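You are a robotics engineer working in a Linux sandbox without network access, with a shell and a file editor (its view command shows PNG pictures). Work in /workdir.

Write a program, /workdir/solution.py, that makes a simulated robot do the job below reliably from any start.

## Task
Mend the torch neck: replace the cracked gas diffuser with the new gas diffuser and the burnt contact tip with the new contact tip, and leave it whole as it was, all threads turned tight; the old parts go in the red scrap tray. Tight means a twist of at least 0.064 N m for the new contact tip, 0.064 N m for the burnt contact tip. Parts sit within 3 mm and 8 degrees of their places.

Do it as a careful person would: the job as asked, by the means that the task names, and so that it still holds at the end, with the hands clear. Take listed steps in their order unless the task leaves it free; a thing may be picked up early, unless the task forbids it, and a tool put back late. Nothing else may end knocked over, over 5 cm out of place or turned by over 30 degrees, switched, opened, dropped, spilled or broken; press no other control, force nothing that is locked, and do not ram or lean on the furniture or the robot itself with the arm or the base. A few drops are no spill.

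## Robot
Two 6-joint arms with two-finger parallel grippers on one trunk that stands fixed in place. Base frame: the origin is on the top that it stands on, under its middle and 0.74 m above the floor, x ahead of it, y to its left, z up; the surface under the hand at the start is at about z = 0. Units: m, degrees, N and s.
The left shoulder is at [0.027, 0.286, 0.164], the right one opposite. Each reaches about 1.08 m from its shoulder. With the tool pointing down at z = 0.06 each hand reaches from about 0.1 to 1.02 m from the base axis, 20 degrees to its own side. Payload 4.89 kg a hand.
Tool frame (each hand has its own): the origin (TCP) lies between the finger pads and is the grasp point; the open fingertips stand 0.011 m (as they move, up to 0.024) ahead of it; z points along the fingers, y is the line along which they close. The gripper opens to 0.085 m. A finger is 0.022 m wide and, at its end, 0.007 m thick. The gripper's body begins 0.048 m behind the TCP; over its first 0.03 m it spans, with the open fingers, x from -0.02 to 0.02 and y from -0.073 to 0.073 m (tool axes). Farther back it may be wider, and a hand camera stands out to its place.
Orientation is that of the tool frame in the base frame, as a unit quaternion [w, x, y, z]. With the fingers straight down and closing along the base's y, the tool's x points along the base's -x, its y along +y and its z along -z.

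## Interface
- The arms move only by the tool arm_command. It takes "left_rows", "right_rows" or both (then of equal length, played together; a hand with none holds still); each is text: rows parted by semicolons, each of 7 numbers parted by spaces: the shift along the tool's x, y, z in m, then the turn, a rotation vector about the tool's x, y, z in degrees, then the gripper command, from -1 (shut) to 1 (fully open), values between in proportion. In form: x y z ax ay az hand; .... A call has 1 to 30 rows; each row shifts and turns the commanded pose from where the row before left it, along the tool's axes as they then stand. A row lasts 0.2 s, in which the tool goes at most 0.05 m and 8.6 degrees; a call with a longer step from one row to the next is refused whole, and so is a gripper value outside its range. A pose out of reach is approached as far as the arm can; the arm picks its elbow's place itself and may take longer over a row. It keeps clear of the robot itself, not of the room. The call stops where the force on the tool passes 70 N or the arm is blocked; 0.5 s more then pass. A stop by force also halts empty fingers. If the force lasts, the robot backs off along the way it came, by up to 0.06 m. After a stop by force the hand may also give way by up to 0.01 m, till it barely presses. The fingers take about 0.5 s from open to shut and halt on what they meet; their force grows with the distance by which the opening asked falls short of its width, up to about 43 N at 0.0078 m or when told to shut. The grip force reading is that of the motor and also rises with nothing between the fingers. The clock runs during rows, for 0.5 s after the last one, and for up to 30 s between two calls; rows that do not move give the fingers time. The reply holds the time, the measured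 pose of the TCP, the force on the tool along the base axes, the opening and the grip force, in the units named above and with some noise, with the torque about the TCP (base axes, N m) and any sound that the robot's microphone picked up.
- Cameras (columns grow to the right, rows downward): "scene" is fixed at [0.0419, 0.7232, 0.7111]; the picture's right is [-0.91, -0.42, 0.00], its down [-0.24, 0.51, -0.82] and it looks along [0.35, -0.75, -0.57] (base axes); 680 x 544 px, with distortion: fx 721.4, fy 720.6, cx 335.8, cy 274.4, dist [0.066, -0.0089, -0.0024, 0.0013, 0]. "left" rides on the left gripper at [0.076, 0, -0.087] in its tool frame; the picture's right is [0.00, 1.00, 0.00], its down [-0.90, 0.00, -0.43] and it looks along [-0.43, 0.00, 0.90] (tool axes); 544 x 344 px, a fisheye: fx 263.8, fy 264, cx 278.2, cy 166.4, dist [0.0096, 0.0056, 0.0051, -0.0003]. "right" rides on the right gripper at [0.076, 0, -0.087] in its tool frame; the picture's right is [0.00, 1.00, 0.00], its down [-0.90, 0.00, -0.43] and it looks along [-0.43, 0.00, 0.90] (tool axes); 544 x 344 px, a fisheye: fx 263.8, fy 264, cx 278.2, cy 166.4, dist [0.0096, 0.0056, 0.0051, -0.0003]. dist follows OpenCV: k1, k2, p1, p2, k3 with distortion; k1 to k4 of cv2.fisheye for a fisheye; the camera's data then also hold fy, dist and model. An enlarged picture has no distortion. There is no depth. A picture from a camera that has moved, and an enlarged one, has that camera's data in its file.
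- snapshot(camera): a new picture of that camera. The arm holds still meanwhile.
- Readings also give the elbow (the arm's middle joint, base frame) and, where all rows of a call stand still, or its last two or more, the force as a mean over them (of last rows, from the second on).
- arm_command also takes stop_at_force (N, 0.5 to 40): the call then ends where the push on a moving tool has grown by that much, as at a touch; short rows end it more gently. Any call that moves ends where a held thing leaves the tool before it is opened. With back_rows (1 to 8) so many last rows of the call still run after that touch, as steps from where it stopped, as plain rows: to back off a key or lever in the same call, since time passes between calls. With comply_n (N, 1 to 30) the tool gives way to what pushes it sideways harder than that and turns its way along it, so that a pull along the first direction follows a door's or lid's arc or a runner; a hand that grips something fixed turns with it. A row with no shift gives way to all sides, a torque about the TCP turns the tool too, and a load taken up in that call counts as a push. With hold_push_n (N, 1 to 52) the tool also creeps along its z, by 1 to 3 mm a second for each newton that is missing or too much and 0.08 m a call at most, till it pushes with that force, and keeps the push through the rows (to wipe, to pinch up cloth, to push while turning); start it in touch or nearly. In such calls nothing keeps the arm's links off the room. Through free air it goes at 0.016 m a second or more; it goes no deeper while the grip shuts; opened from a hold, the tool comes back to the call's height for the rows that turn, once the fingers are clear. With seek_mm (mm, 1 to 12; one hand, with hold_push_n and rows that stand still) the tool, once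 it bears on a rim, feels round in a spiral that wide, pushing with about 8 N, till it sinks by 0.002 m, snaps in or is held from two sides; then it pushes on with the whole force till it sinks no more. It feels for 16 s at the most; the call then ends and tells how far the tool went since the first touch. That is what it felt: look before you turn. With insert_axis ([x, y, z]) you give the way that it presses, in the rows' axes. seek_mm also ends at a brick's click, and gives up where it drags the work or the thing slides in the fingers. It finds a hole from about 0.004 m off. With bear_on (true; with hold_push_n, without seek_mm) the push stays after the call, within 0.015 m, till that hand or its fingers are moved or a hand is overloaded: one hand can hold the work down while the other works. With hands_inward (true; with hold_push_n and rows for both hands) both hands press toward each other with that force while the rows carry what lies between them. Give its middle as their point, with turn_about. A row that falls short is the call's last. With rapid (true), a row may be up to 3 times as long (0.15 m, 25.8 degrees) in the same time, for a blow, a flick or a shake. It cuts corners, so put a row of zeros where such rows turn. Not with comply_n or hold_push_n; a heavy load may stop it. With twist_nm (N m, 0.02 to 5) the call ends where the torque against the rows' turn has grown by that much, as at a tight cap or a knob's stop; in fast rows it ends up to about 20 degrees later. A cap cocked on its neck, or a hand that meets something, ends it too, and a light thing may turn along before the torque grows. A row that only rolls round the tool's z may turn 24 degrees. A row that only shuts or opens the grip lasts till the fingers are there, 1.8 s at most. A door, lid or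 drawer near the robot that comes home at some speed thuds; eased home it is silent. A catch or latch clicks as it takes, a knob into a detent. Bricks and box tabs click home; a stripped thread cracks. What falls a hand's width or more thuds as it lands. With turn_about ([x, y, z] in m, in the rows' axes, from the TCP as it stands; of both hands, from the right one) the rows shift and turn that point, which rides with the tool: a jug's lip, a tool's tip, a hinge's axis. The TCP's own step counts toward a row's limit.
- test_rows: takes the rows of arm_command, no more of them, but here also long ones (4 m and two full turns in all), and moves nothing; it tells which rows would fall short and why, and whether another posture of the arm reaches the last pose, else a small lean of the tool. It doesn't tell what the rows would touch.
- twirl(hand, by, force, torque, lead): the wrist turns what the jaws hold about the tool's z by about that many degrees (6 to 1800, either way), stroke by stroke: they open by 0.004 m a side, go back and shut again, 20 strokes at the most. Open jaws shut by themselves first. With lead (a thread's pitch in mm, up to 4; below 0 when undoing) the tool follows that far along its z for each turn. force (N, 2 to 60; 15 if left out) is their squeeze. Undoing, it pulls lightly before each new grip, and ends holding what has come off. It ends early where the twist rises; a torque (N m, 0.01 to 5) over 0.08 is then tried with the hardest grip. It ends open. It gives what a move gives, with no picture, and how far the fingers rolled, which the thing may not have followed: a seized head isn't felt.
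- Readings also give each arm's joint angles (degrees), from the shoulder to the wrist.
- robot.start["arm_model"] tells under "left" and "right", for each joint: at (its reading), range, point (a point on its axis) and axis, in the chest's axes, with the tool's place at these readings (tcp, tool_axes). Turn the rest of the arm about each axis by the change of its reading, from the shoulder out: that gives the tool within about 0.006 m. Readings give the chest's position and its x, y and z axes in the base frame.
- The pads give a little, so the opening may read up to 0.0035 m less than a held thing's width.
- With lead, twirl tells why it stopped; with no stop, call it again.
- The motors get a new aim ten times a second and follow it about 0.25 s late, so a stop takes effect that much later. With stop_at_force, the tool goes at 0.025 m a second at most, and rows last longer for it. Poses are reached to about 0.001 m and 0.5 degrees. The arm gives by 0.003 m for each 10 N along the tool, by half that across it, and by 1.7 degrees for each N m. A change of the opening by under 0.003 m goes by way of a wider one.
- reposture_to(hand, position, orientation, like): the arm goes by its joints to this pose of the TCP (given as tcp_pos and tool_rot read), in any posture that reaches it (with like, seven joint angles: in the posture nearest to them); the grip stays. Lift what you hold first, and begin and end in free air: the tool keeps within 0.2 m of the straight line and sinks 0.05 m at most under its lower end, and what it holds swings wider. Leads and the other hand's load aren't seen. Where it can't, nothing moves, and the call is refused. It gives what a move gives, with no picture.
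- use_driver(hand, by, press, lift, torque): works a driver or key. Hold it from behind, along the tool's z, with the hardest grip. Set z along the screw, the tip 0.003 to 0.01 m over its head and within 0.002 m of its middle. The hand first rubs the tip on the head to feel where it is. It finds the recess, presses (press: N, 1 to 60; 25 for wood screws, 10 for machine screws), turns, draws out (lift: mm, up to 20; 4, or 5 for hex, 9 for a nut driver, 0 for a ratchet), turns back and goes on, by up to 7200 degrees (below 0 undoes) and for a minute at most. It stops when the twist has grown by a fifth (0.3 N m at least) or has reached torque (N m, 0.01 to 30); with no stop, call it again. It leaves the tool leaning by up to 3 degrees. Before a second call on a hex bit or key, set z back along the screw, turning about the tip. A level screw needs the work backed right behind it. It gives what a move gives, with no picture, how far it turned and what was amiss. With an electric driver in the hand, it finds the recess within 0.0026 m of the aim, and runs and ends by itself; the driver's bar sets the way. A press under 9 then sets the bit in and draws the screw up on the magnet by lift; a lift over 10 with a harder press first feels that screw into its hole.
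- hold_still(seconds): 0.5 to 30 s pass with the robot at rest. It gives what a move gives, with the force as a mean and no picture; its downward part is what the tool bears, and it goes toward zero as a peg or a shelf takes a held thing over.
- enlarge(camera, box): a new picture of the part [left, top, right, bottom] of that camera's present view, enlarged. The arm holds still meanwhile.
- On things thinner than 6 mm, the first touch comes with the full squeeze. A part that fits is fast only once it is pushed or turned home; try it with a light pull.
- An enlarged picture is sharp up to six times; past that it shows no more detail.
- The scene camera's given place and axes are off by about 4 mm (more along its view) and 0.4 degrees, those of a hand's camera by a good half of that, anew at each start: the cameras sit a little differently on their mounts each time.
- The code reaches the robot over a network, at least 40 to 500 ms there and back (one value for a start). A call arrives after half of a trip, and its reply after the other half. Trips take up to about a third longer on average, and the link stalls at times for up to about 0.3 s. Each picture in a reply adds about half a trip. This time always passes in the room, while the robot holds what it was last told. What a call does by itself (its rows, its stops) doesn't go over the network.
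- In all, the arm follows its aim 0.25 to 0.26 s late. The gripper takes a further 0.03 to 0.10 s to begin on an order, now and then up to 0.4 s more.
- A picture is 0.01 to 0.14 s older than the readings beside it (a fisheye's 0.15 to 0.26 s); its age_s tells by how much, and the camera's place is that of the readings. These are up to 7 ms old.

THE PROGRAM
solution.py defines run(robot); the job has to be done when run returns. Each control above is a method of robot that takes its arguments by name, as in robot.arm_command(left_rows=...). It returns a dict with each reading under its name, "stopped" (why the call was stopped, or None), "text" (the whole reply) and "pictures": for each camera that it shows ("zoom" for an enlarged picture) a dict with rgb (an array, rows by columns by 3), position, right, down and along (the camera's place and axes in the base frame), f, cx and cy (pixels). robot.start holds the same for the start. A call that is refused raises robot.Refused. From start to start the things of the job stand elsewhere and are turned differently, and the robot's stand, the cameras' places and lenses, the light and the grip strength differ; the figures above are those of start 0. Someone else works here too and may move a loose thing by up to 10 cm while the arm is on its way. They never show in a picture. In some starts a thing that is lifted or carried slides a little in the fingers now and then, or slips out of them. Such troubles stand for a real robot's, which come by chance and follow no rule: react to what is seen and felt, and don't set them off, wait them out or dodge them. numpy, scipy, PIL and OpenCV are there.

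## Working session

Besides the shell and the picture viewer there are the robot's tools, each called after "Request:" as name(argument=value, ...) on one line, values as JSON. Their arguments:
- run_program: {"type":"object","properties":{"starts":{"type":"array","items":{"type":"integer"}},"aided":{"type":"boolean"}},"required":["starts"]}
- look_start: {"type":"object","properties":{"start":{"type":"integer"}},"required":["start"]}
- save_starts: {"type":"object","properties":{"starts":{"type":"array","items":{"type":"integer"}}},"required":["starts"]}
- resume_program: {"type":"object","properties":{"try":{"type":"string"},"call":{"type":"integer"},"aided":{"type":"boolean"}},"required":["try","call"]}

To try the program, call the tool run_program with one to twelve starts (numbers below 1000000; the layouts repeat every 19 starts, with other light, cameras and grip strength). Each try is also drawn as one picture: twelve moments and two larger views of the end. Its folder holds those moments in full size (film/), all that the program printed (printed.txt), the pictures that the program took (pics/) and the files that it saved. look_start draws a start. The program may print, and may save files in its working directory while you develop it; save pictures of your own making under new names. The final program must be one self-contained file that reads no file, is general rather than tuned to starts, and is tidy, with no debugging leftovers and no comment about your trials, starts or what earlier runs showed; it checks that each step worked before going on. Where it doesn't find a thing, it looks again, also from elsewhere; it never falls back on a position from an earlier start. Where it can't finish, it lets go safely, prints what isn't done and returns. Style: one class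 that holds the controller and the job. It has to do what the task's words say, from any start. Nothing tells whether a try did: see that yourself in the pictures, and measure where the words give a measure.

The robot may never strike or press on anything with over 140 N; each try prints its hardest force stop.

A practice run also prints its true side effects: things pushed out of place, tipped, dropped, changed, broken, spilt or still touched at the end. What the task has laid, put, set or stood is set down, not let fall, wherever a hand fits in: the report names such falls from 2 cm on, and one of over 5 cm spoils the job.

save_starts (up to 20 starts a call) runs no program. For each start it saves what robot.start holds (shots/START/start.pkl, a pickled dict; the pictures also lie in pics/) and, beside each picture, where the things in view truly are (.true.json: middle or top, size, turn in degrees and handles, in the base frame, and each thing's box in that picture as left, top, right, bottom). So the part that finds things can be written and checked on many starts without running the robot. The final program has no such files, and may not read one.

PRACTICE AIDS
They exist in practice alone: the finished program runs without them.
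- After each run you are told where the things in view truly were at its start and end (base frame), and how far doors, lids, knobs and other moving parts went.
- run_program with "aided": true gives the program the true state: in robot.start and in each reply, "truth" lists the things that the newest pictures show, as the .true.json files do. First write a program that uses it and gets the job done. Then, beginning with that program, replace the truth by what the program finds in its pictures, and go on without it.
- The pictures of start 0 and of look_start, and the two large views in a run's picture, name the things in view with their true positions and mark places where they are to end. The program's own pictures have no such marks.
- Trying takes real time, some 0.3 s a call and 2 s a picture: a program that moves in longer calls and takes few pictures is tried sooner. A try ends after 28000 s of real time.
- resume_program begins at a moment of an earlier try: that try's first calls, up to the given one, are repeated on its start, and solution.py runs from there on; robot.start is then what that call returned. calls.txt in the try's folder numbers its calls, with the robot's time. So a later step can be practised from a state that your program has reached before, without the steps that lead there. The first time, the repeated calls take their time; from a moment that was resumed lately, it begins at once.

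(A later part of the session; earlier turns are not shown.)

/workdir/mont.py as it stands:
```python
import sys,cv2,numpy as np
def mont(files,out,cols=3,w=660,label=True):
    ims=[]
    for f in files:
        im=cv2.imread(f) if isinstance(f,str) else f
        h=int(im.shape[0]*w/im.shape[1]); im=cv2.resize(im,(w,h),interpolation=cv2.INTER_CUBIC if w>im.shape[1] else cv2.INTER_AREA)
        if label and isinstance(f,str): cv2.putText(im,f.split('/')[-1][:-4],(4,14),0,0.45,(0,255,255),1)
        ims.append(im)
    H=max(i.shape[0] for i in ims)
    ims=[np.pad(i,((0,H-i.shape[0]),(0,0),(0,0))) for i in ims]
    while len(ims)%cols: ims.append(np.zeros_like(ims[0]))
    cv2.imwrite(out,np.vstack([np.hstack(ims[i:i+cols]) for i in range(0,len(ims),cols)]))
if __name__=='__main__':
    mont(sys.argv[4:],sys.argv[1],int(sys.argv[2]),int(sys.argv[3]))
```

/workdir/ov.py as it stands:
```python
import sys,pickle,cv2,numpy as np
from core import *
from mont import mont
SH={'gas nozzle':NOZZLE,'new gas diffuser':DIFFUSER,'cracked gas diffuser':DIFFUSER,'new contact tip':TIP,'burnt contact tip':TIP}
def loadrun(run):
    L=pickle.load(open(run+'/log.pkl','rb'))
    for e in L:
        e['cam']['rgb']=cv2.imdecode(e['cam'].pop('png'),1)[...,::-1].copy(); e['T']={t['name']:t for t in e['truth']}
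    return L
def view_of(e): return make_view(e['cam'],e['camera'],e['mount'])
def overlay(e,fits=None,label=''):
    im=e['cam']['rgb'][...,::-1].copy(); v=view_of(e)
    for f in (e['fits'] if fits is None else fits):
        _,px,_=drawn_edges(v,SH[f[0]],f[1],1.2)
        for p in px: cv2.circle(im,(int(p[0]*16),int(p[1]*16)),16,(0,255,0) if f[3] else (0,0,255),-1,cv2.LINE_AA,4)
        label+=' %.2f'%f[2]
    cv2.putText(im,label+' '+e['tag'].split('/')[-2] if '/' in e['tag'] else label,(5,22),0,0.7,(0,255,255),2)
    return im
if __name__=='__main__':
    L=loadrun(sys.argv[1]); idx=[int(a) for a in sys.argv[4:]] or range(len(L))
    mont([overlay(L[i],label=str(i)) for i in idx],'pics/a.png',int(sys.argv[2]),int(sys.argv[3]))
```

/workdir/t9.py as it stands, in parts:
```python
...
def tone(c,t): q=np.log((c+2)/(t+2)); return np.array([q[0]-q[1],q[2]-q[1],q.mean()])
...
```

```bash
cd /workdir; cat > show.py <<'E'
import sys
from ov import *
ims=[]
for a in sys.argv[3:]:
    run,idx=a.split(':'); L=loadrun('runs/'+run.replace('s','_start'))
    ims+=[overlay(L[int(i)],label=run[4:]+':'+i) for i in idx.split(',')]
mont(ims,'pics/a.png',int(sys.argv[1]),int(sys.argv[2]))
E
cat > seg.sh <<'E'
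# usage: seg.sh run cycle nlines
awk -v k=$2 'BEGIN{c=0} c==k{print} /^CYCLE/{c++}' runs/$(echo $1 | sed 's/s/_start/')/out.txt | sed -n '/DROP/,$p' | grep -v "settle/move\|approach/move\|set_fingers\|let_go/move\|pick_up/move\|SCAN\|back_away" | sed 's/tone.*err/err/; s/ F \[/ F[/; s/Tz [-0-9.]* //; s/contact //; s/gas //' | cut -c1-140 | head -$3
E
for a in "031s248 1 12" "031s250 3 14" "031s251 1 14" "031s251 4 12"; do echo == $a; sh seg.sh $a; done
```

```text
== 031s248 1 12
DROP new tip 4 6 [277 -47 282]
## Trouble: the new tip slipped out of the fingers
   MATCH 28 new tip FAIL sup [0.55 0.55 0.51 0.55] [274.7 -49.0 169.7] tilt 0.0 err [-6.3 -48.0 162.7] tilt 90 0.6s
   MATCH 29 new tip FAIL sup [0.52 0.52 0.52 0.35] [274.7 -49.0 169.9] tilt 0.0 err [-6.3 -48.0 162.9] tilt 90 0.6s
   MATCH 34 new tip FAIL sup [0.41 0.40 0.28 0.26] [281.0 2.3 6.4] tilt 90.0 err [-0.0 3.3 -0.6] tilt 90 0.7s
   MATCH 35 new tip FAIL sup [0.23 0.23 0.21 0.24] [337.6 -316.0 10.4] tilt 90.0 err [56.6 -315.0 3.4] tilt 90 1.5s
   MATCH 36 new tip FAIL sup [0.20 0.22 0.25 0.19] [399.6 -208.5 6.4] tilt 90.0 err [118.6 -207.5 -0.6] tilt 90 1.0s
   MATCH 37 new tip FAIL sup [0.20 0.22 0.24 0.23] [328.6 -222.4 6.4] tilt 90.0 err [47.6 -221.4 -0.6] tilt 90 0.9s
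   MATCH 38 new tip FAIL sup [0.22 0.25 0.26 0.23] [389.2 -202.9 18.3] tilt 0.0 err [108.2 -201.9 11.3] tilt 90 2.6s
   MATCH 39 new tip FAIL sup [0.22 0.25 0.19 0.21] [331.1 -215.5 18.3] tilt 0.0 err [50.1 -214.5 11.3] tilt 90 0.8s
   MATCH 44 new tip FAIL sup [0.38 0.39 0.25 0.26] [280.8 2.3 6.4] tilt 90.0 err [-0.2 3.3 -0.6] tilt 90 1.3s
   MATCH 45 new tip FAIL sup [0.24 0.27 0.19 0.24] [331.2 -219.5 6.4] tilt 90.0 err [50.2 -218.5 -0.6] tilt 90 1.3s
== 031s250 3 14
DROP nozzle 4 9 [226 -51 277]
## Trouble: the nozzle slipped out of the fingers
   MATCH 53 nozzle FAIL sup [0.33 0.24] [224.8 -50.8 136.2] tilt 0.0 err [-80.2 -179.8 118.2] tilt 102 0.4s
   MATCH 54 nozzle FAIL sup [0.30 0.18] [224.9 -51.5 136.2] tilt 0.0 err [-80.1 -180.5 118.2] tilt 102 0.7s
387 test_rows right hand would fall short: row 2, 3, 4 (row 2: joint 3 at its end (1 is at the shoulder); short by 0.009 m and 12.0 degrees;
388 test_rows right hand would fall short: row 10, 11 (row 10: joint 3 at its end (1 is at the shoulder); short by 0.011 m and 1.0 degrees; 
   MATCH 59 nozzle OK sup [0.53 0.38 0.38 0.38] [306.2 128.6 12.8] tilt 90.0 err [1.2 -0.4 -5.2] tilt 102 2.6s
   MATCH 60 nozzle FAIL sup [0.32 0.30 0.29 0.31] [307.5 127.3 12.9] tilt 90.0 err [2.5 -1.7 -5.1] tilt 102 1.9s
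## Trouble: the nozzle isn't where it was
   MATCH 61 nozzle FAIL sup [0.33 0.22] [225.1 -51.0 135.9] tilt 0.0 err [-79.9 -180.0 117.9] tilt 102 0.4s
   MATCH 62 nozzle FAIL sup [0.31 0.17] [224.9 -51.2 136.3] tilt 0.0 err [-80.1 -180.2 118.3] tilt 102 1.4s
   MATCH 67 nozzle OK sup [0.49 0.39 0.42 0.34] [306.4 128.6 12.8] tilt 90.0 err [1.4 -0.4 -5.2] tilt 102 8.7s
   MATCH 68 nozzle FAIL sup [0.32 0.29 0.29 0.28] [307.5 127.3 12.8] tilt 90.0 err [2.5 -1.7 -5.2] tilt 102 2.7s
## Trouble: the nozzle isn't where it was
== 031s251 1 14
DROP new tip 2 3 [277 51 280]
## Trouble: the new tip slipped out of the fingers
   MATCH 27 new tip FAIL sup [0.60 0.59 0.60 0.60] [275.7 50.1 170.2] tilt 0.0 err [56.7 -30.9 162.2] tilt 104 0.5s
   MATCH 28 new tip FAIL sup [0.60 0.60 0.60 0.60] [275.7 50.1 170.2] tilt 0.0 err [56.7 -30.9 162.2] tilt 104 1.3s
   MATCH 33 new tip FAIL sup [0.26 0.23 0.27 0.22] [247.7 65.3 7.1] tilt 90.0 err [28.7 -15.7 -0.9] tilt 104 1.3s
   MATCH 34 new tip FAIL sup [0.26 0.21 0.25 0.19] [130.0 -146.0 11.1] tilt 90.0 err [-89.0 -227.0 3.1] tilt 104 1.0s
   MATCH 39 new tip FAIL sup [0.31 0.35 0.38 0.22] [250.0 51.3 19.0] tilt 0.0 err [31.0 -29.7 11.0] tilt 104 1.7s
240 test_rows right hand would fall short: row 2, 3, 4 (row 2: joint 3 at its end (1 is at the shoulder); short by 0.007 m and 8.0 degrees; 
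241 test_rows right hand would fall short: row 10, 11 (row 10: joint 3 at its end (1 is at the shoulder); short by 0.01 m and 1.0 degrees; n
   MATCH 44 new tip FAIL sup [0.34 0.21 0.19 0.36] [218.7 81.3 7.1] tilt 90.0 err [-0.3 0.3 -0.9] tilt 104 1.9s
## Trouble: stopped in row 3 (right hand): the force on the tool passed its limit at 70 N (the readings are from after the stop); the comman
   MATCH 45 new tip FAIL sup [0.58 0.58 0.58 0.58] [275.7 50.1 170.2] tilt 0.0 err [56.7 -30.9 162.2] tilt 104 0.7s
   MATCH 46 new tip FAIL sup [0.60 0.59 0.59 0.59] [275.7 50.1 169.9] tilt 0.0 err [56.7 -30.9 161.9] tilt 104 1.5s
   MATCH 51 new tip FAIL sup [0.26 0.24 0.27 0.38] [217.6 81.8 7.1] tilt 90.0 err [-1.4 0.8 -0.9] tilt 104 1.2s
== 031s251 4 12
DROP nozzle 5 7 [157 177 360]
## Trouble: the nozzle slipped out of the fingers
   MATCH 170 nozzle FAIL sup [0.32 0.20] [275.6 50.2 136.4] tilt 0.0 err [117.6 -127.8 97.4] tilt 0 0.4s
   MATCH 171 nozzle FAIL sup [0.34 0.21] [275.7 50.1 136.4] tilt 0.0 err [117.7 -127.9 97.4] tilt 0 0.4s
899 test_rows right hand would fall short: row 2, 3, 4 (row 2: joint 3 at its end (1 is at the shoulder); short by 0.007 m and 8.0 degrees; 
900 test_rows right hand would fall short: row 10, 11 (row 10: joint 3 at its end (1 is at the shoulder); short by 0.01 m and 1.0 degrees; n
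   MATCH 176 nozzle OK sup [0.56 0.56 0.14 0.41] [214.9 103.4 13.0] tilt 90.0 err [56.9 -74.6 -26.0] tilt 0 2.6s
   MATCH 177 nozzle OK sup [0.56 0.56 0.37 0.34] [213.5 102.8 13.3] tilt 90.0 err [55.5 -75.2 -25.7] tilt 0 1.5s
914 1184 pick_up/reach_round/press [215.3 103.3 38.4] h-5 l0 F[-0.6 0.2 0.6] w 39.0  STOP6   
## Trouble: the fingers met something on the way to the nozzle
   MATCH 178 nozzle OK sup [0.57 0.57 0.36 0.34] [214.4 103.0 13.2] tilt 90.0 err [56.4 -75.0 -25.8] tilt 0 1.3s
923 1198 pick_up/reach_round/press [215.0 103.2 38.4] h-4 l1 F[0.1 0.3 0.9] w 39.0  STOP6   
```

```bash
cd /workdir; for a in "031s254 1 10" "031s255 1 16" "031s258 0 12" "031s259 2 12" "031s256 0 30"; do echo == $a; sh seg.sh $a | grep -v "FAIL sup.*\[2[27][0-9].* 1[3-7][0-9]\.[0-9]\] tilt 0.0"; done
```

```text
== 031s254 1 10
DROP new tip 2 7 [358 298 280]
## Trouble: the new tip slipped out of the fingers
   MATCH 32 new tip OK sup [0.59 0.58 0.38 0.29] [368.5 -0.2 6.7] tilt 90.0 err [-1.5 -0.2 0.7] tilt 90 1.0s
## Trouble: there is no clear way within reach
## Trouble: there is no clear way within reach
## Trouble: there is no clear way within reach
## Trouble: there is no clear way within reach
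## Trouble: there is no clear way within reach
== 031s255 1 16
DROP new tip 1 5 [373 99 281]
## Trouble: the new tip slipped out of the fingers
   MATCH 37 new tip OK sup [0.57 0.57 0.42 0.30] [357.1 75.6 6.8] tilt 90.0 err [-0.9 -0.4 0.8] tilt 90 1.1s
   MATCH 38 new tip OK sup [0.72 0.72 0.49 0.24] [356.9 75.5 6.8] tilt 90.0 err [-1.1 -0.5 0.8] tilt 90 2.1s
245 338 pick_up/reach_round/press [357.7 78.4 27.1] h206 l0 F[0.0 1.4 0.6] w 26.9     
   MATCH 39 new tip OK sup [0.78 0.78 0.78 0.46] [357.9 75.7 38.9] tilt 90.6 err [-0.1 -0.3 0.9] tilt 90 0.7s
   HOLD new tip True [-3.2 -0.0 19.9] -> [-3.7 0.4 19.9] skew 90.0
254 351 put_aside/set_down/press [402.5 220.6 26.6] h180 l0 F[0.5 0.0 0.6] w 14.4 foot -106.7 STOP21   
   MATCH 40 new tip OK sup [0.73 0.73 0.36 0.34] [399.4 220.2 6.8] tilt 90.0 err [-0.6 -0.8 0.8] tilt 90 2.0s
264 363 pick_up/reach_round/press [370.0 236.3 58.3] h181 l46 F[-0.3 -1.0 0.6] w 26.7  stopped in row 4 (right hand): the arm was blocked (f
## Trouble: the fingers met something on the way to the new tip
   MATCH 41 new tip OK sup [0.73 0.73 0.38 0.34] [399.5 220.2 6.8] tilt 90.0 err [-0.5 -0.8 0.8] tilt 90 0.9s
273 377 pick_up/reach_round/press [370.6 235.4 59.5] h180 l46 F[-0.1 -0.1 -0.6] w 26.8  stopped in row 4 (right hand): the arm was blocked (
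## Trouble: the fingers met something on the way to the new tip
== 031s258 0 12
DROP nozzle 6 7 [278 42 362]
## Trouble: the nozzle slipped out of the fingers
99 test_rows right hand would fall short: row 2, 3, 4 (row 2: joint 3 at its end (1 is at the shoulder); short by 0.006 m and 8.0 degrees; n
100 test_rows right hand would fall short: row 10, 11 (row 10: joint 3 at its end (1 is at the shoulder); short by 0.009 m and 1.0 degrees; 
   MATCH 19 nozzle OK sup [0.64 0.48 0.64 0.42] [298.7 70.5 13.0] tilt 90.0 err [-0.3 -0.5 -0.0] tilt 90 7.8s
## Trouble: there is no clear way within reach
## Trouble: there is no clear way within reach
## Trouble: there is no clear way within reach
## Trouble: there is no clear way within reach
## Trouble: there is no clear way within reach
== 031s259 2 12
DROP new diffuser 3 4 [277 -1 281]
## Trouble: the new diffuser slipped out of the fingers
   MATCH 48 new diffuser FAIL sup [0.35 0.24 0.30 0.30] [140.3 -105.9 9.7] tilt 90.0 err [-401.7 -395.9 0.7] tilt 90 0.4s
   MATCH 49 new diffuser OK sup [0.64 0.47 0.37 0.37] [542.6 291.3 9.7] tilt 90.0 err [0.6 1.3 0.7] tilt 90 0.5s
331 test_rows right hand would fall short: row 4, 5 (row 4: joint 3 at its end (1 is at the shoulder); short by 0.058 m and 18.0 degrees; no
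332 test_rows right hand would fall short: row 13, 14 (row 13: joint 3 at its end (1 is at the shoulder); short by 0.088 m and 0.0 degrees; 
333 test_rows right hand would fall short: row 5, 6 (row 5: joint 3 at its end (1 is at the shoulder); short by 0.019 m and 23.0 degrees; no
334 test_rows right hand would fall short: row 14, 15 (row 14: joint 3 at its end (1 is at the shoulder); short by 0.096 m and 0.0 degrees; 
## Trouble: there is no clear way within reach
339 test_rows right hand would fall short: row 4, 5 (row 4: joint 3 at its end (1 is at the shoulder); short by 0.051 m and 11.0 degrees; no
== 031s256 0 30
DROP nozzle 4 7 [401 239 359]
## Trouble: the nozzle slipped out of the fingers
97 test_rows right hand would fall short: row 2, 3, 4 (row 2: joint 3 at its end (1 is at the shoulder); short by 0.009 m and 12.0 degrees; 
98 test_rows right hand would fall short: row 10, 11 (row 10: joint 3 at its end (1 is at the shoulder); short by 0.011 m and 1.0 degrees; n
   MATCH 19 nozzle OK sup [0.45 0.63 0.42 0.63] [385.0 279.2 13.1] tilt 90.0 err [0.0 -0.8 0.1] tilt 90 3.3s
108 test_rows right hand would fall short: row 4, 5, 6 (row 4: joint 3 at its end (1 is at the shoulder); short by 0.017 m and 5.0 degrees; 
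109 test_rows right hand would fall short: row 10, 11, 12 (row 10: joint 3 at its end (1 is at the shoulder); short by 0.045 m and 0.0 degre
110 test_rows right hand would fall short: row 3, 4, 5, 6 (row 3: joint 3 at its end (1 is at the shoulder); short by 0.026 m and 7.0 degree
111 test_rows right hand would fall short: row 9, 10, 11, 12, 13 (row 9: joint 3 at its end (1 is at the shoulder); short by 0.034 m and 0.0
112 test_rows right hand would fall short: row 5, 6 (row 5: joint 3 at its end (1 is at the shoulder); short by 0.013 m and 12.0 degrees; an
113 test_rows right hand would fall short: row 11, 12, 13 (row 11: joint 3 at its end (1 is at the shoulder); short by 0.056 m and 0.0 degre
114 test_rows right hand would fall short: row 4 (row 4: joint 3 at its end (1 is at the shoulder); short by 0.019 m and 6.0 degrees; anothe
115 test_rows right hand would fall short: row 9, 10, 12 (row 9: the arm would meet the other arm; short by 0.026 m and 17.0 degrees; anothe
116 test_rows right hand would fall short: row 3, 4, 5, 6 (row 3: joint 3 at its end (1 is at the shoulder); short by 0.028 m and 7.0 degree
117 test_rows right hand would fall short: row 9, 10, 11, 12, 13 (row 9: joint 3 at its end (1 is at the shoulder); short by 0.071 m and 0.0
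   MATCH 20 nozzle OK sup [0.70 0.70 0.50 0.33] [384.8 279.4 13.1] tilt 90.0 err [-0.2 -0.6 0.1] tilt 90 2.7s
122 146 pick_up/reach_round/press [377.3 288.0 28.3] h129 l45 F[-0.1 -0.8 -0.9] w 38.8     
   MATCH 21 nozzle OK sup [0.66 0.65 0.66 0.69] [374.9 288.3 39.5] tilt 92.5 err [-1.1 -0.7 1.5] tilt 90 4.2s
   HOLD nozzle True [-3.2 0.0 17.9] -> [-2.9 1.3 17.9] skew 45.0
## Trouble: the nozzle slipped out of the fingers
   MATCH 28 nozzle OK sup [0.60 0.47 0.41 0.60] [185.5 241.2 13.1] tilt 90.0 err [-0.5 -0.8 0.1] tilt 90 9.4s
   MATCH 29 nozzle OK sup [0.62 0.62 0.37 0.40] [185.4 241.5 13.1] tilt 90.0 err [-0.6 -0.5 0.1] tilt 90 1.6s
168 209 pick_up/reach_round/press [184.8 247.1 29.2] h102 l22 F[0.4 -0.4 0.3] w 38.9     
   MATCH 30 nozzle OK sup [0.78 0.78 0.78 0.78] [183.1 247.3 47.4] tilt 93.3 err [0.1 -1.7 4.4] tilt 90 1.1s
   HOLD nozzle True [-0.9 0.0 17.2] -> [-1.0 0.2 17.2] skew 68.3
175 221 put_aside/set_down/press [160.3 85.1 29.3] h90 l22 F[0.4 0.7 0.0] w 24.8 foot -100.8 STOP21   
```

```bash
cd /workdir; wc -l src/*.py; cat src/c_class.py
```

```text
  328 src/a_model.py
  282 src/b_vision.py
  689 src/c_class.py
   58 src/shim.py
   28 src/stage1.py
   22 src/x1.py
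 1407 total


# ---------------------------------------------------------------------- the controller and the job

class TorchMender:
    """Drives the robot through the repair. A step that fails raises RuntimeError and is taken up again."""

    def __init__(self, robot):
        self.robot, self.state = robot, robot.start
        self.aim, self.opening = self.tool(), OPEN
        self.held = self.hold = None
        picture = robot.start["pictures"]["right"]
        self.picture_size = np.array(picture["rgb"].shape[1::-1])
        self.camera = np.linalg.inv(self.tool()) @ camera_of(picture)
        self.mount = np.eye(4)
        self.lens = make_view(picture, camera_of(picture), self.mount)
        self.surveys, self.mishaps = 0, []
        self.table = self.stand = self.tray = self.peg_plate = self.leaflet = self.collar = None
        self.parts = [SimpleNamespace(name=name, shape=shape, colour=colour, pose=None) for name, shape, colour in (
            ("gas nozzle", NOZZLE, COPPER),
            ("burnt contact tip", TIP, BURNT), ("cracked gas diffuser", DIFFUSER, SCORCHED),
            ("new contact tip", TIP, COPPER), ("new gas diffuser", DIFFUSER, WHITE))]
        self.nozzle, self.old_tip, self.old_diffuser, self.new_tip, self.new_diffuser = self.parts

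    # Moving

    def call(self, control, **arguments):
        reply = getattr(self.robot, control)(**arguments)
        if "right_tcp_pos" in reply:
            self.state = reply
        return reply

    def tool(self, hand="right"):
        w, x, y, z = self.state[hand + "_tool_rot"]
        return pose_of(self.state[hand + "_tcp_pos"], Rotation.from_quat([x, y, z, w]).as_matrix())

    def play(self, hand, poses, **options):
        """Lead a tool from the first pose through the others; gives the reason if it stopped."""
        for first in range(0, len(poses) - 1, 30):
            rows = rows_through(poses[first:first + 31], self.opening)
            stopped = self.call("arm_command", **{hand + "_rows": rows}, **options)["stopped"]
            if stopped:
                return stopped
        return None

    def follow(self, poses, **options):
        """As play, for the right tool. Rows count from its aim, which it misses a little every time."""
        stopped = self.play("right", [self.aim, *poses], **options)
        on_course = not stopped and "hold_push_n" not in options and distance(self.tool(), poses[-1]) < 0.008
        self.aim = poses[-1] if on_course else self.tool()
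        if self.held and self.state["right_gripper_width"] < 0.005:
            name, self.held = self.held.name, None
            raise RuntimeError(f"the {name} slipped out of the fingers")
        return stopped

    def move(self, goal, step=0.045):
        stopped = self.follow(between(self.aim, goal, step))
        if stopped or distance(self.tool(), goal) > 0.012:
            raise RuntimeError(stopped or "the arm fell short of its aim")

    def settle(self, goal):
        """Go slowly to a pose near by, and correct a part of what the arm misses it by."""
        for _ in range(3):
            if distance(self.tool(), goal) < 0.8 * MM and distance(self.aim, goal) < 0.8 * MM:
                return
            self.aim = shifted(self.aim, 0.4 * (self.tool() - self.aim)[:3, 3])
            self.move(goal, 0.003)

    def press(self, goal, force, step=0.002):
        """Go toward a pose until the push has grown by force; tells whether it did."""
        return bool(self.follow(between(self.aim, goal, step), stop_at_force=force))

    def set_fingers(self, opening):
        self.opening = opening
        self.follow([self.aim])

    def park_left_arm(self):
        """Swing the left arm back, out of the right one's way."""
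        tool, base = self.tool("left"), ARM_BASES["left"]
        outward = unit((tool[:3, 3] - base) * [1, 1, 0])
        high = pose_of(base + 0.36 * outward + 0.55 * UP, tool[:3, :3])
        arc = [turned(high, a * UP, base) for a in np.linspace(0, 140 - bearing(outward), 30)]
        if self.play("left", [tool, *between(tool, high, 0.045)]) or self.play("left", arc):
            raise RuntimeError("the left arm was stopped")

    # Planning

    def obstacles(self, reaching_for=None):
        """All that the hand keeps off, as balls, but for the part that it reaches for."""
        on_torch = reaching_for is not None and self.is_on_torch(reaching_for)
        bodies = [(self.stand, STAND.body), (None if on_torch else self.stand, STEM), (self.tray, TRAY.body),
                  (self.peg_plate, PEG_PLATE.body), (self.leaflet, LEAFLET.body)]
        fixtures = [np.column_stack([placed(pose, body[:, :3]), body[:, 3]])
                    for pose, body in bodies if pose is not None]
        parts = [balls_of(part.shape, part.pose) for part in self.parts if part.pose is not None
                 and part is not reaching_for and not (on_torch and self.is_on_torch(part))]
        return np.vstack([TRUNK, FAR_LIMIT, *fixtures, *parts])

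    def room(self, tool, obstacles, opening=None):
        """The gaps of the hand and of its load, which may have slid down in the fingers."""
        loads = [balls_of(self.held.shape, shifted(tool @ self.hold, -slide * UP))
                 for slide in (0, SLIDE_ALLOWANCE) if self.held]
        return gaps(tool, opening or self.state["right_gripper_width"], obstacles, *loads)

    def is_clear(self, way, obstacles):
        """Whether a way keeps its distance, or next to its ends at least as much as they have."""
        stops = [self.aim, *way]
        needs = [np.minimum(self.room(stop, obstacles), CLEARANCE) for stop in stops]
        return (all(need.min() == CLEARANCE for need in needs[1:-1]) and all(
            np.all(self.room(pose, obstacles) > np.minimum(needs[k], needs[k + 1]) - 1.5 * MM)
            for k in range(len(way)) for pose in between(stops[k], stops[k + 1], 0.015)))

    def can_reach(self, way):
        poses = [self.aim]
        for goal in way:
            leg = between(poses[-1], goal, 0.05)
            poses += leg[::-(len(leg) // 5 + 1)][::-1]
        return "every row is in reach" in self.call("test_rows", right_rows=rows_through(poses, self.opening))["text"]

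    def route(self, goal, *beyond):
        """Stops on a clear way to goal, from where the poses beyond are in reach too; or None.

        The way goes straight, else up and over, and in tight places along the tool's axis at its ends.
        """
        obstacles, ways = self.obstacles(), [[goal]]
        for out, into in product(([], [backed(self.aim, 0.08)]), ([], [backed(goal, 0.08)])):
            start, end = [self.aim, *out][-1], [*into, goal][0]
            ways += [[*out, raised(start, z), raised(end, z), *into, goal] for z in (0.12, 0.2, 0.24, 0.28, 0.36)]
        lowest = next((way for way in ways if self.is_clear(way, obstacles)), None)
        if lowest is None or self.can_reach([*lowest, *beyond]):
            return lowest
        up, over = raised(self.aim, 0.3), raised(goal, 0.3)
        midway = hand_pose([0.27, np.clip((up[1, 3] + over[1, 3]) / 2, -0.12, 0.25), 0.3], heading_of(over))
        detour = [up, midway, over, goal]
        return detour if self.is_clear(detour, obstacles) and self.can_reach([*detour, *beyond]) else None

    def approach(self, options, needed=True):
        """Go to the first pose of the first option (a list of poses) that can be run through."""
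        refused = []
        for poses in options:
            wrist = backed(poses[-1], WRIST_BEHIND_TCP)
            if sum(distance(wrist, other) < 0.04 for other in refused) >= 3:
                continue
            way = self.route(*poses)
            if way:
                for stop in way:
                    if not np.allclose(stop, self.aim):
                        self.move(stop)
                return poses
            refused.append(wrist)
        if needed:
            raise RuntimeError("there is no clear way within reach")
        return None

    def ranked(self, options, obstacles, opening=None, sighted=None):
        """Options (a cost and its poses) that touch nothing, the roomiest and handiest first."""
        scored = []
        for cost, poses in options:
            room = np.min([self.room(pose, obstacles, opening) for pose in poses], 0)[:9]
            tool = poses[-1]
            if room.min() < 0 or abs(heading_of(tool) - pan_of(tool)) > 168:
                continue
            wrist = backed(tool, WRIST_BEHIND_TCP)[:2, 3]
            cost += (np.maximum(1 - room / 0.015, 0).sum() + abs(heading_of(tool) - heading_of(self.tool())) / 200
                     + 30 * max(0, 0.33 - np.linalg.norm(wrist - ARM_BASES["right"][:2])))
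            cost += sum(distance(tool, other) < 0.025 and angle_between(tool[:3, 0], other[:3, 0]) < 20
                        for other in self.mishaps)
            if sighted is not None:
                cost += 200 * max(0, 0.015 - sight_gap((poses[0] @ self.camera)[:3, 3], sighted, obstacles))
            scored.append((cost, poses))
        return [poses for _, poses in sorted(scored, key=lambda item: item[0])]

    def surface_under(self, point):
        """The point below another on the table, a plate or the tray's floor."""
        height = max([0] + [z for pose, half_x, half_y, z in (
            (self.stand, 0.043, 0.08, 0.008), (self.peg_plate, 0.049, 0.049, 0.012),
            (self.tray, 0.055, 0.04, TRAY_FLOOR)) if pose is not None and lies_within(pose, half_x, half_y, point)])
        return np.array([*point[:2], height + self.collar[2] - COLLAR_HEIGHT])

    def free_spots(self):
        """Points of the bare table with much room round them, best first."""
        spots = grid(range(140, 401, 20), range(-200, 301, 20), [0], 0)[:, :3]
        obstacles = self.obstacles()
        apart = cdist(spots[:, :2], obstacles[:, :2]) - obstacles[:, 3]
        room, headroom = apart.min(1), apart[:, obstacles[:, 2] > 0.08].min(1)
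        poses = [part.pose for part in self.parts if part.pose is not None] + self.mishaps
        shunned = cdist(spots[:, :2], [self.collar[:2], *(pose[:2, 3] for pose in poses)]).min(1)
        worth = (np.minimum(room, 0.075) + 0.4 * np.minimum(headroom, 0.17) + np.minimum(shunned, 0.11)
                 - 0.25 * np.linalg.norm(spots - self.tool()[:3, 3], axis=1) - 0.2 * np.maximum(0.2 - spots[:, 0], 0))
        chosen = []
        for k in np.argsort(-worth):
            if (len(chosen) < 4 and room[k] > 0.03 and np.linalg.norm(spots[k] - ARM_BASES["right"]) > 0.3
                    and all(np.linalg.norm(spots[k] - other) > 0.045 for other in chosen)
                    and gaps(hand_pose(spots[k] + 0.03 * UP, 0), OPEN, obstacles)[-1] > CLEARANCE):
                chosen.append(self.surface_under(spots[k]))
        return chosen

    # Seeing

    def picture(self, point=None, radius=None):
        """A view from the hand's camera: all of it, or enlarged on a ball round a point."""
        self.call("hold_still", seconds=0.5)
        camera = self.tool() @ self.camera
        if point is None:
            return make_view(self.call("snapshot", camera="right")["pictures"]["right"], camera, self.mount)
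        self.lens.pose = camera @ self.mount
        half = np.clip(radius / np.linalg.norm(point - camera[:3, 3]) * self.lens.focal[0], 45, 150)
        centre = np.clip(project(self.lens, point), half + 1, self.picture_size - half - 1)
        box = [int(v) for v in (*(centre - half), *(centre + half))]
        return make_view(self.call("enlarge", camera="right", box=box)["pictures"]["zoom"], camera, self.mount)

    def overlook(self, point, height=0.33, needed=True):
        """Bring the camera over a point, which it then sees clear of the fingers."""
        offset = self.camera[:3, 3] + [-0.16 * height, 0, height]
        options = [(abs(lean) / 15, [hand_pose(point, heading, lean) @ pose_of(-offset)])
                   for heading in range(-90, 211, 30) for lean in (0, -15, 15)]
        return self.approach(self.ranked(options, self.obstacles(), sighted=point + 0.02 * UP), needed)

    def survey(self):
        """Look over the table, each time from other places, and find the larger things anew."""
        aside = (0, 1, -1)[self.surveys % 3]
        self.surveys += 1
        views = []
        for x, y, heading in SURVEY_STATIONS:
            self.approach([[hand_pose([x + 0.03 * k, y + 0.05 * k, SURVEY_HEIGHT], heading + 25 * k, 12)]
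                           for k in (aside, 0.5, 0)])
            views.append(self.picture())
        seen = [(view, project(view, TABLE[70:260:4, 40:120:4])) for view in views]
        self.table = np.median(np.vstack([sample(v.rgb, pixels)[in_picture(v, pixels)] for v, pixels in seen]), 0)
        self.take_stock(views)
        return views

    def take_stock(self, views):
        for view in views:
            view.pose = view.camera @ self.mount @ view.aim
        self.tray, self.peg_plate, self.leaflet = (self.spot(views, f) for f in (TRAY, PEG_PLATE, LEAFLET))

    def spot(self, views, fixture):
        pose, score = scan(views, self.table, fixture)
        return pose if score > 0.3 else None

    def match(self, view, part, guesses, reach, freedom, basis=np.eye(3), normal=UP):
        """A part's pose in a view, near one of the guesses; None if it doesn't show there."""
        rough = hunt(view, part.shape, guesses, reach, normal)
        closer = [hunt(view, part.shape, [pose], 0.004, normal)[0] for pose in rough]
        best = max((fit([view], part.shape, pose, freedom, basis) for pose in closer), key=lambda found: found.support)
        tone = tone_at(view, self.table, part.shape, best.pose)
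        twins = [other.colour for other in self.parts if other.shape is part.shape
                 and (other is part or other.pose is None or distance(other.pose, best.pose) < 0.12)]
        colour = max([TEAL, BLUE, *twins], key=lambda rival: likeness(tone, rival))
        return best.pose if best.support > LEAST_SUPPORT and (part is self.held or colour is part.colour) else None

    def sight_resting(self, part, point, reach):
        """Look for a loose part, standing or lying, within reach of a point."""
        shape, floor = part.shape, self.surface_under(point)
        view = self.picture(floor + UP * length_of(shape) / 2, reach + 0.6 * length_of(shape))
        for _ in range(2):
            pose = self.match(view, part, resting_poses(shape, floor), reach, (3, 3, 0.1, FIXED, FIXED, 8))
            if pose is None:
                return None
            assumed, floor = floor, self.surface_under(middle_of(shape, pose))
            if floor[2] == assumed[2]:
                break
        return pose if sight_gap(view.pose[:3, 3], middle_of(shape, pose), self.obstacles(part)) > 0.002 else None

    def sight_on_torch(self, part):
        """Look from the side whether a part sits on the torch, at home or higher."""
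< truncated lines 276-391 >
...AR_HEIGHT / 2
                and np.linalg.norm(part.pose[:2, 3] - self.collar[:2]) < 0.005)

    def is_in_tray(self, part):
        return (part.pose is not None and self.tray is not None and not self.is_on_torch(part)
                and lies_within(self.tray, 0.052, 0.037, middle_of(part.shape, part.pose)))

    def torch_top(self):
        """The height over the collar of the highest thing on the torch."""
        return max([STEM_TOP] + [part.pose[2, 3] + length_of(part.shape) - self.collar[2]
                                 for part in self.parts if self.is_on_torch(part)])

    def foot_height(self):
        """The height of the held part's foot over the collar."""
        return (self.tool() @ self.hold)[2, 3] - self.collar[2]

    def holding_at(self, foot, heading):
        """The tool's pose that has the held part upright on a point."""
        tool = pose_of(foot) @ np.linalg.inv(self.hold)
        return turned(tool, (heading + 90 - bearing(tool[:3, 1])) * UP, foot)

    def grasps(self, part):
        """The ways to take a part, each a standoff and a grasp; those along its axis first."""
        shape, pose = part.shape, part.pose
        if is_standing(pose):
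            headings = bearing(pose[:3, 0]) + np.arange(0, 360, 60 if shape.hexagon else 15)
            leans = [0] if self.is_on_torch(part) else range(-48, 49, 12)
        else:
            headings = bearing(pose[:3, 2]) + np.add.outer([0, 180], [0, -9, 9, -18, 18]).ravel()
            leans = [0, -7, 7, -14, 14, -22, 22, -33, 33, -45, 45]
        options = []
        for heading, lean in product(headings, leans):
            grasp = grasp_on(shape, pose, heading, lean)
            skew = skew_of(hold_on(shape, pose, grasp))
            cost = abs(lean) / 12 if part.colour in (BURNT, SCORCHED) else skew / 12 + 2 * (skew > 4) + 4 * (skew > 50)
            options.append((cost + 6 * abs(grasp[:3, 1] @ pose[:3, 2]), [standoff_of(shape, pose, grasp), grasp]))
        return self.ranked(options, self.obstacles(part), (shape.width + 14) * MM, middle_of(shape, pose))

    def reach_round(self, part, grasp):
        """Bring the open fingers down round a part from the standoff."""
        if not self.press(grasp, 5, 0.005):
            self.settle(grasp)
        elif distance(self.tool(), grasp) > 0.005:
            raise RuntimeError(f"the fingers met something on the way to the {part.name}")

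    def grip(self, part):
        self.set_fingers(0)
        if abs(self.state["right_gripper_width"] / MM - part.shape.width) > 3:
            part.pose = None
            raise RuntimeError(f"the fingers didn't close on the {part.name}")
        self.hold = clamped(part.shape, hold_on(part.shape, part.pose, self.tool()))
        self.held, part.pose = part, None

    def let_go(self):
        """Open the fingers and draw them clear of the part."""
        part, self.held = self.held, None
        part.pose = self.tool() @ self.hold
        self.set_fingers((part.shape.width + 12) * MM)
        self.move(standoff_of(part.shape, part.pose, self.aim), 0.012)

    def pick_up(self, part):
        """Take a loose part, once two looks agree on its place."""
        self.set_fingers((part.shape.width + 14) * MM)
        for _ in range(5):
            before = part.pose
            _, grasp = self.approach(self.grasps(part))
            part.pose = self.sight_resting(part, middle_of(part.shape, before), 0.012)
            if part.pose is None:
                raise RuntimeError(f"the {part.name} isn't where it was")
            shift = middle_of(part.shape, part.pose) - middle_of(part.shape, before)
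            if np.linalg.norm(shift) < 0.002 and abs(part.pose[:3, 2] @ before[:3, 2]) > 0.99:
                self.reach_round(part, shifted(grasp, shift))
                self.grip(part)
                self.move(backed(shifted(self.aim, 0.012 * UP), 0.02), 0.008)
                return
        raise RuntimeError(f"the {part.name} doesn't keep still")

    def twirl(self, way, **options):
        """Turn the tip in (1) or out (-1) until the robot has a reason to stop; gives that reason."""
        for _ in range(5):
            reply = self.call("twirl", hand="right", by=1800 * way, lead=THREAD_PITCH_MM * way, force=25, **options)
            if reply["stopped"]:
                break
        self.aim = self.tool()
        self.opening = 0 if reply["right_finger_force"] > 8 else reply["right_gripper_width"]
        return reply["stopped"] or "the tip turns without end"

    def take_off(self, part):
        """Take a part off the torch: the tip is unscrewed, the others are pulled."""
        self.set_fingers((part.shape.width + 14) * MM)
        self.reach_round(part, self.approach(self.grasps(part))[1])
        if part.shape is TIP:
            hold = np.linalg.inv(self.tool()) @ part.pose
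            stopped = self.twirl(-1)
            part.pose = self.tool() @ hold
            if "come off" not in stopped:
                raise RuntimeError(f"the {part.name} didn't come off: {stopped}")
        self.grip(part)
        rise = self.torch_top() + CLEARANCE - self.foot_height()
        if self.press(shifted(self.aim, rise * UP), 30 if part.shape is NOZZLE else 12, 0.004):
            self.let_go()
            raise RuntimeError(f"the {part.name} is stuck")

    def take(self, part):
        """Get a part into the hand from wherever it is."""
        if self.held is part:
            return
        if part.pose is None:
            self.find(part)
        if self.is_on_torch(part):
            self.take_off(part)
        else:
            self.pick_up(part)

    def placings(self, spots, leans):
        """The ways to put the held part on one of the spots, each from a standoff to just past the touch.

        It is stood up, leaning as little as may be. Failing that it is laid down, at best where
        there is room for a slanted grasp, by which it can then be stood up.
        """
        shape, options = self.held.shape, []
        for (rank, spot), heading, lean in product(enumerate(spots), range(0, 360, 30), [*leans, -90, 90]):
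            tool = self.holding_at(spot, heading)
            tool = turned(tool, lean * tool[:3, 1], spot)
            if angle_between(-UP, tool[:3, 2]) > 65:
                continue
            tool = shifted(tool, (spot - middle_of(shape, tool @ self.hold)) * [1, 1, 0])
            tool = shifted(tool, UP * (spot[2] - lowest_of(shape, tool @ self.hold)))
            rest, cost = tool @ self.hold, 0.5 * rank + abs(lean) / 12
            over = shifted(tool, (CLEARANCE + SLIDE_ALLOWANCE) * UP)
            if is_standing(rest):
                options.append((cost, [over, shifted(tool, 0.002 * UP)]))
                continue
            poses = [over, shifted(tool, 0.008 * UP)]
            grasps = [grasp_on(shape, rest, heading, slant) for slant in (-45, 45)]
            options += [(cost + 6, poses)] + [(cost, [*poses, standoff_of(shape, rest, grasp), grasp])
                                              for grasp in grasps if skew_of(hold_on(shape, rest, grasp)) < 50]
        return [[over, shifted(down, -0.016 * UP), *later]
                for over, down, *later in self.ranked(options, self.obstacles(), (shape.width + 14) * MM)]

    def set_down(self, spots, leans=(0,)):
        """Lower the held part onto one of the spots by feel, and let go of it."""
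        self.sight_in_hand()
        below = self.approach(self.placings(spots, leans))[1]
        if not self.press(below, 3.5) or self.tool()[2, 3] - below[2, 3] > 0.028:
            raise RuntimeError(f"the {self.held.name} didn't come to rest where it should")
        self.let_go()

    def put_aside(self):
        self.set_down(self.free_spots())

    def bring_over_torch(self, part, heading):
        """Carry a part over the torch, held straight; set it down and take it anew if it isn't."""
        for _ in range(4):
            self.take(part)
            if skew_of(self.hold) < 4:
                over = self.collar + UP * (self.torch_top() + CLEARANCE + SLIDE_ALLOWANCE)
                self.approach([[self.holding_at(over, heading + a)] for a in (0, -30, -60)])
                if self.sight_in_hand() and skew_of(self.hold) < 4:
                    return
            self.mishaps.append(self.tool())
            self.put_aside()
        raise RuntimeError(f"the {part.name} doesn't sit straight in the fingers")

    def lower_onto_torch(self, goal):
        """Lower the held part and feel round with it, until its foot is about at goal over the collar."""
        above = self.holding_at(self.collar + UP * (self.torch_top() + 0.007), heading_of(self.aim))
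        if self.press(above, 5, 0.004):
            raise RuntimeError(f"the {self.held.name} met the torch too soon")
        self.settle(above)
        for _ in range(4):
            self.press(shifted(self.aim, UP * (goal - 0.007 - self.foot_height())), 4, 0.003)
            self.follow([self.aim], hold_push_n=8, seek_mm=3, insert_axis=(-self.aim[2, :3]).tolist())
            if self.foot_height() < goal + 0.005:
                return
            self.settle(self.holding_at(self.collar + UP * (self.foot_height() + 0.004), heading_of(self.aim)))
        raise RuntimeError(f"the {self.held.name} doesn't go on")

    def is_home(self, part, tolerance):
        """Look whether a part sits on the torch as low as it should."""
        part.pose = self.sight_on_torch(part)
        return part.pose is not None and part.pose[2, 3] - self.home_of(part)[2, 3] < tolerance

    def start_thread(self):
        """Give the held tip most of a turn under a light push; tells whether a pull then finds it caught."""
        span = heading_of(self.aim) - pan_of(self.aim) + 165
        self.follow([turned(self.aim, -a * UP, self.collar) for a in np.arange(8, span, 8)],
                    hold_push_n=3, twist_nm=TIGHTENING_TORQUE)
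        return self.press(shifted(self.aim, 0.008 * UP), 5 + np.clip(self.state["right_force"][2], 0, 5), 0.001)

    def push_home(self, part):
        """Press on top of a part on the torch with the shut fingers."""
        top = placed(self.home_of(part), UP * length_of(part.shape))
        self.set_fingers(0)
        self.approach([[backed(hand_pose(top, heading_of(self.aim) + a), FINGERTIPS + 0.025)] for a in (0, 30, -30)])
        self.settle(self.aim)
        self.press(shifted(self.aim, -0.045 * UP), 35)
        self.move(raised(self.aim, top[2] + FINGERTIPS + 0.035), 0.012)
        self.set_fingers(0.04)

    # The job

    def look_round(self):
        views = self.survey()
        if self.collar is None:
            self.find_torch(views)
            self.calibrate()
            self.take_stock(views)
        for part in (self.new_tip, self.new_diffuser):
            self.find(part, views)

    def remove_nozzle(self):
        self.take(self.nozzle)
        self.put_aside()

    def scrap(self, part):
        if self.held is not part and part.pose is None:
            self.find(part)
        if not self.is_in_tray(part):
            self.take(part)
            self.find_tray()
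            self.set_down([self.surface_under(placed(self.tray, [x, 0, 0])) for x in (-0.022, 0.022, 0)],
                          [0, -12, 12, -24, 24])
            self.find_tray()
        if not self.is_in_tray(part):
            raise RuntimeError(f"the {part.name} isn't in the tray")

    def fit_diffuser(self):
        part = self.new_diffuser
        self.bring_over_torch(part, 50)
        self.lower_onto_torch(DIFFUSER.seat * MM)
        self.let_go()
        if not self.is_home(part, 0.002):
            raise RuntimeError("the new gas diffuser isn't seated")

    def fit_tip(self):
        part = self.new_tip
        self.bring_over_torch(part, pan_of(hand_pose(self.collar, 0)) + 160)
        self.lower_onto_torch(THREAD_MOUTH)
        if not self.start_thread():
            raise RuntimeError("the thread of the new contact tip didn't catch")
        self.let_go()
        part.pose[:3, 3] = self.collar + UP * (THREAD_MOUTH - THREAD_PITCH_MM * MM)
        self.reach_round(part, self.approach(self.grasps(part))[1])
        stopped = self.twirl(1, torque=TIGHTENING_TORQUE)
        self.set_fingers((TIP.width + 14) * MM)
        self.move(standoff_of(TIP, part.pose, self.aim), 0.012)
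        if not self.is_home(part, 0.001) or "torque" not in stopped:
            raise RuntimeError(f"the new contact tip isn't tight: {stopped}")

    def fit_nozzle(self):
        part = self.nozzle
        if not self.is_on_torch(part) or part.pose[2, 3] - self.collar[2] > NOZZLE_BINDS:
            self.bring_over_torch(part, 50)
            self.lower_onto_torch(NOZZLE_BINDS - 0.002)
            self.press(shifted(self.aim, -UP * (self.foot_height() + 0.006)), 18)
            self.let_go()
        self.push_home(part)
        if not self.is_home(part, 0.001):
            raise RuntimeError("the gas nozzle isn't seated")

    def back_away(self):
        """After a mishap: let things come to rest, then raise the hand with whatever comes freely."""
        self.call("hold_still", seconds=2)
        if not self.held:
            self.set_fingers(min(OPEN, max(self.state["right_gripper_width"] + 0.01, 0.03)))
        clear = raised(backed(self.aim, 0.04), self.aim[2, 3] + 0.06)
        if self.aim[2, 3] < 0.25 and self.press(clear, 15, 0.005) and self.held:
            self.let_go()

    def persevere(self, step):
        """Take a step, and take it up again after a mishap; tells whether it got done."""
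        for attempt in range(6):
            try:
                if attempt:
                    self.back_away()
                step()
                return True
            except (RuntimeError, self.robot.Refused) as trouble:
                print("Trouble:", trouble)
                self.mishaps.append(self.tool())
        return False

    def mend(self):
        steps = [
            ("move the left arm aside", self.park_left_arm),
            ("find the torch and the new parts", self.look_round),
            ("take the gas nozzle off", self.remove_nozzle),
            ("scrap the burnt contact tip", lambda: self.scrap(self.old_tip)),
            ("scrap the cracked gas diffuser", lambda: self.scrap(self.old_diffuser)),
            ("fit the new gas diffuser", self.fit_diffuser),
            ("screw the new contact tip in", self.fit_tip),
            ("put the gas nozzle back on", self.fit_nozzle)]
        while steps and self.persevere(steps[0][1]):
            steps.pop(0)
        self.persevere(self.withdraw)
        print("Not done: " + "; ".join(name for name, _ in steps) if steps else "The torch neck is mended.")

    def withdraw(self):
        if self.held:
            self.put_aside()
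        x, y, heading = SURVEY_STATIONS[0]
        self.approach([[hand_pose([x, y, SURVEY_HEIGHT], heading, 12)], [raised(self.aim, 0.34)]])


def run(robot):
    TorchMender(robot).mend()
```

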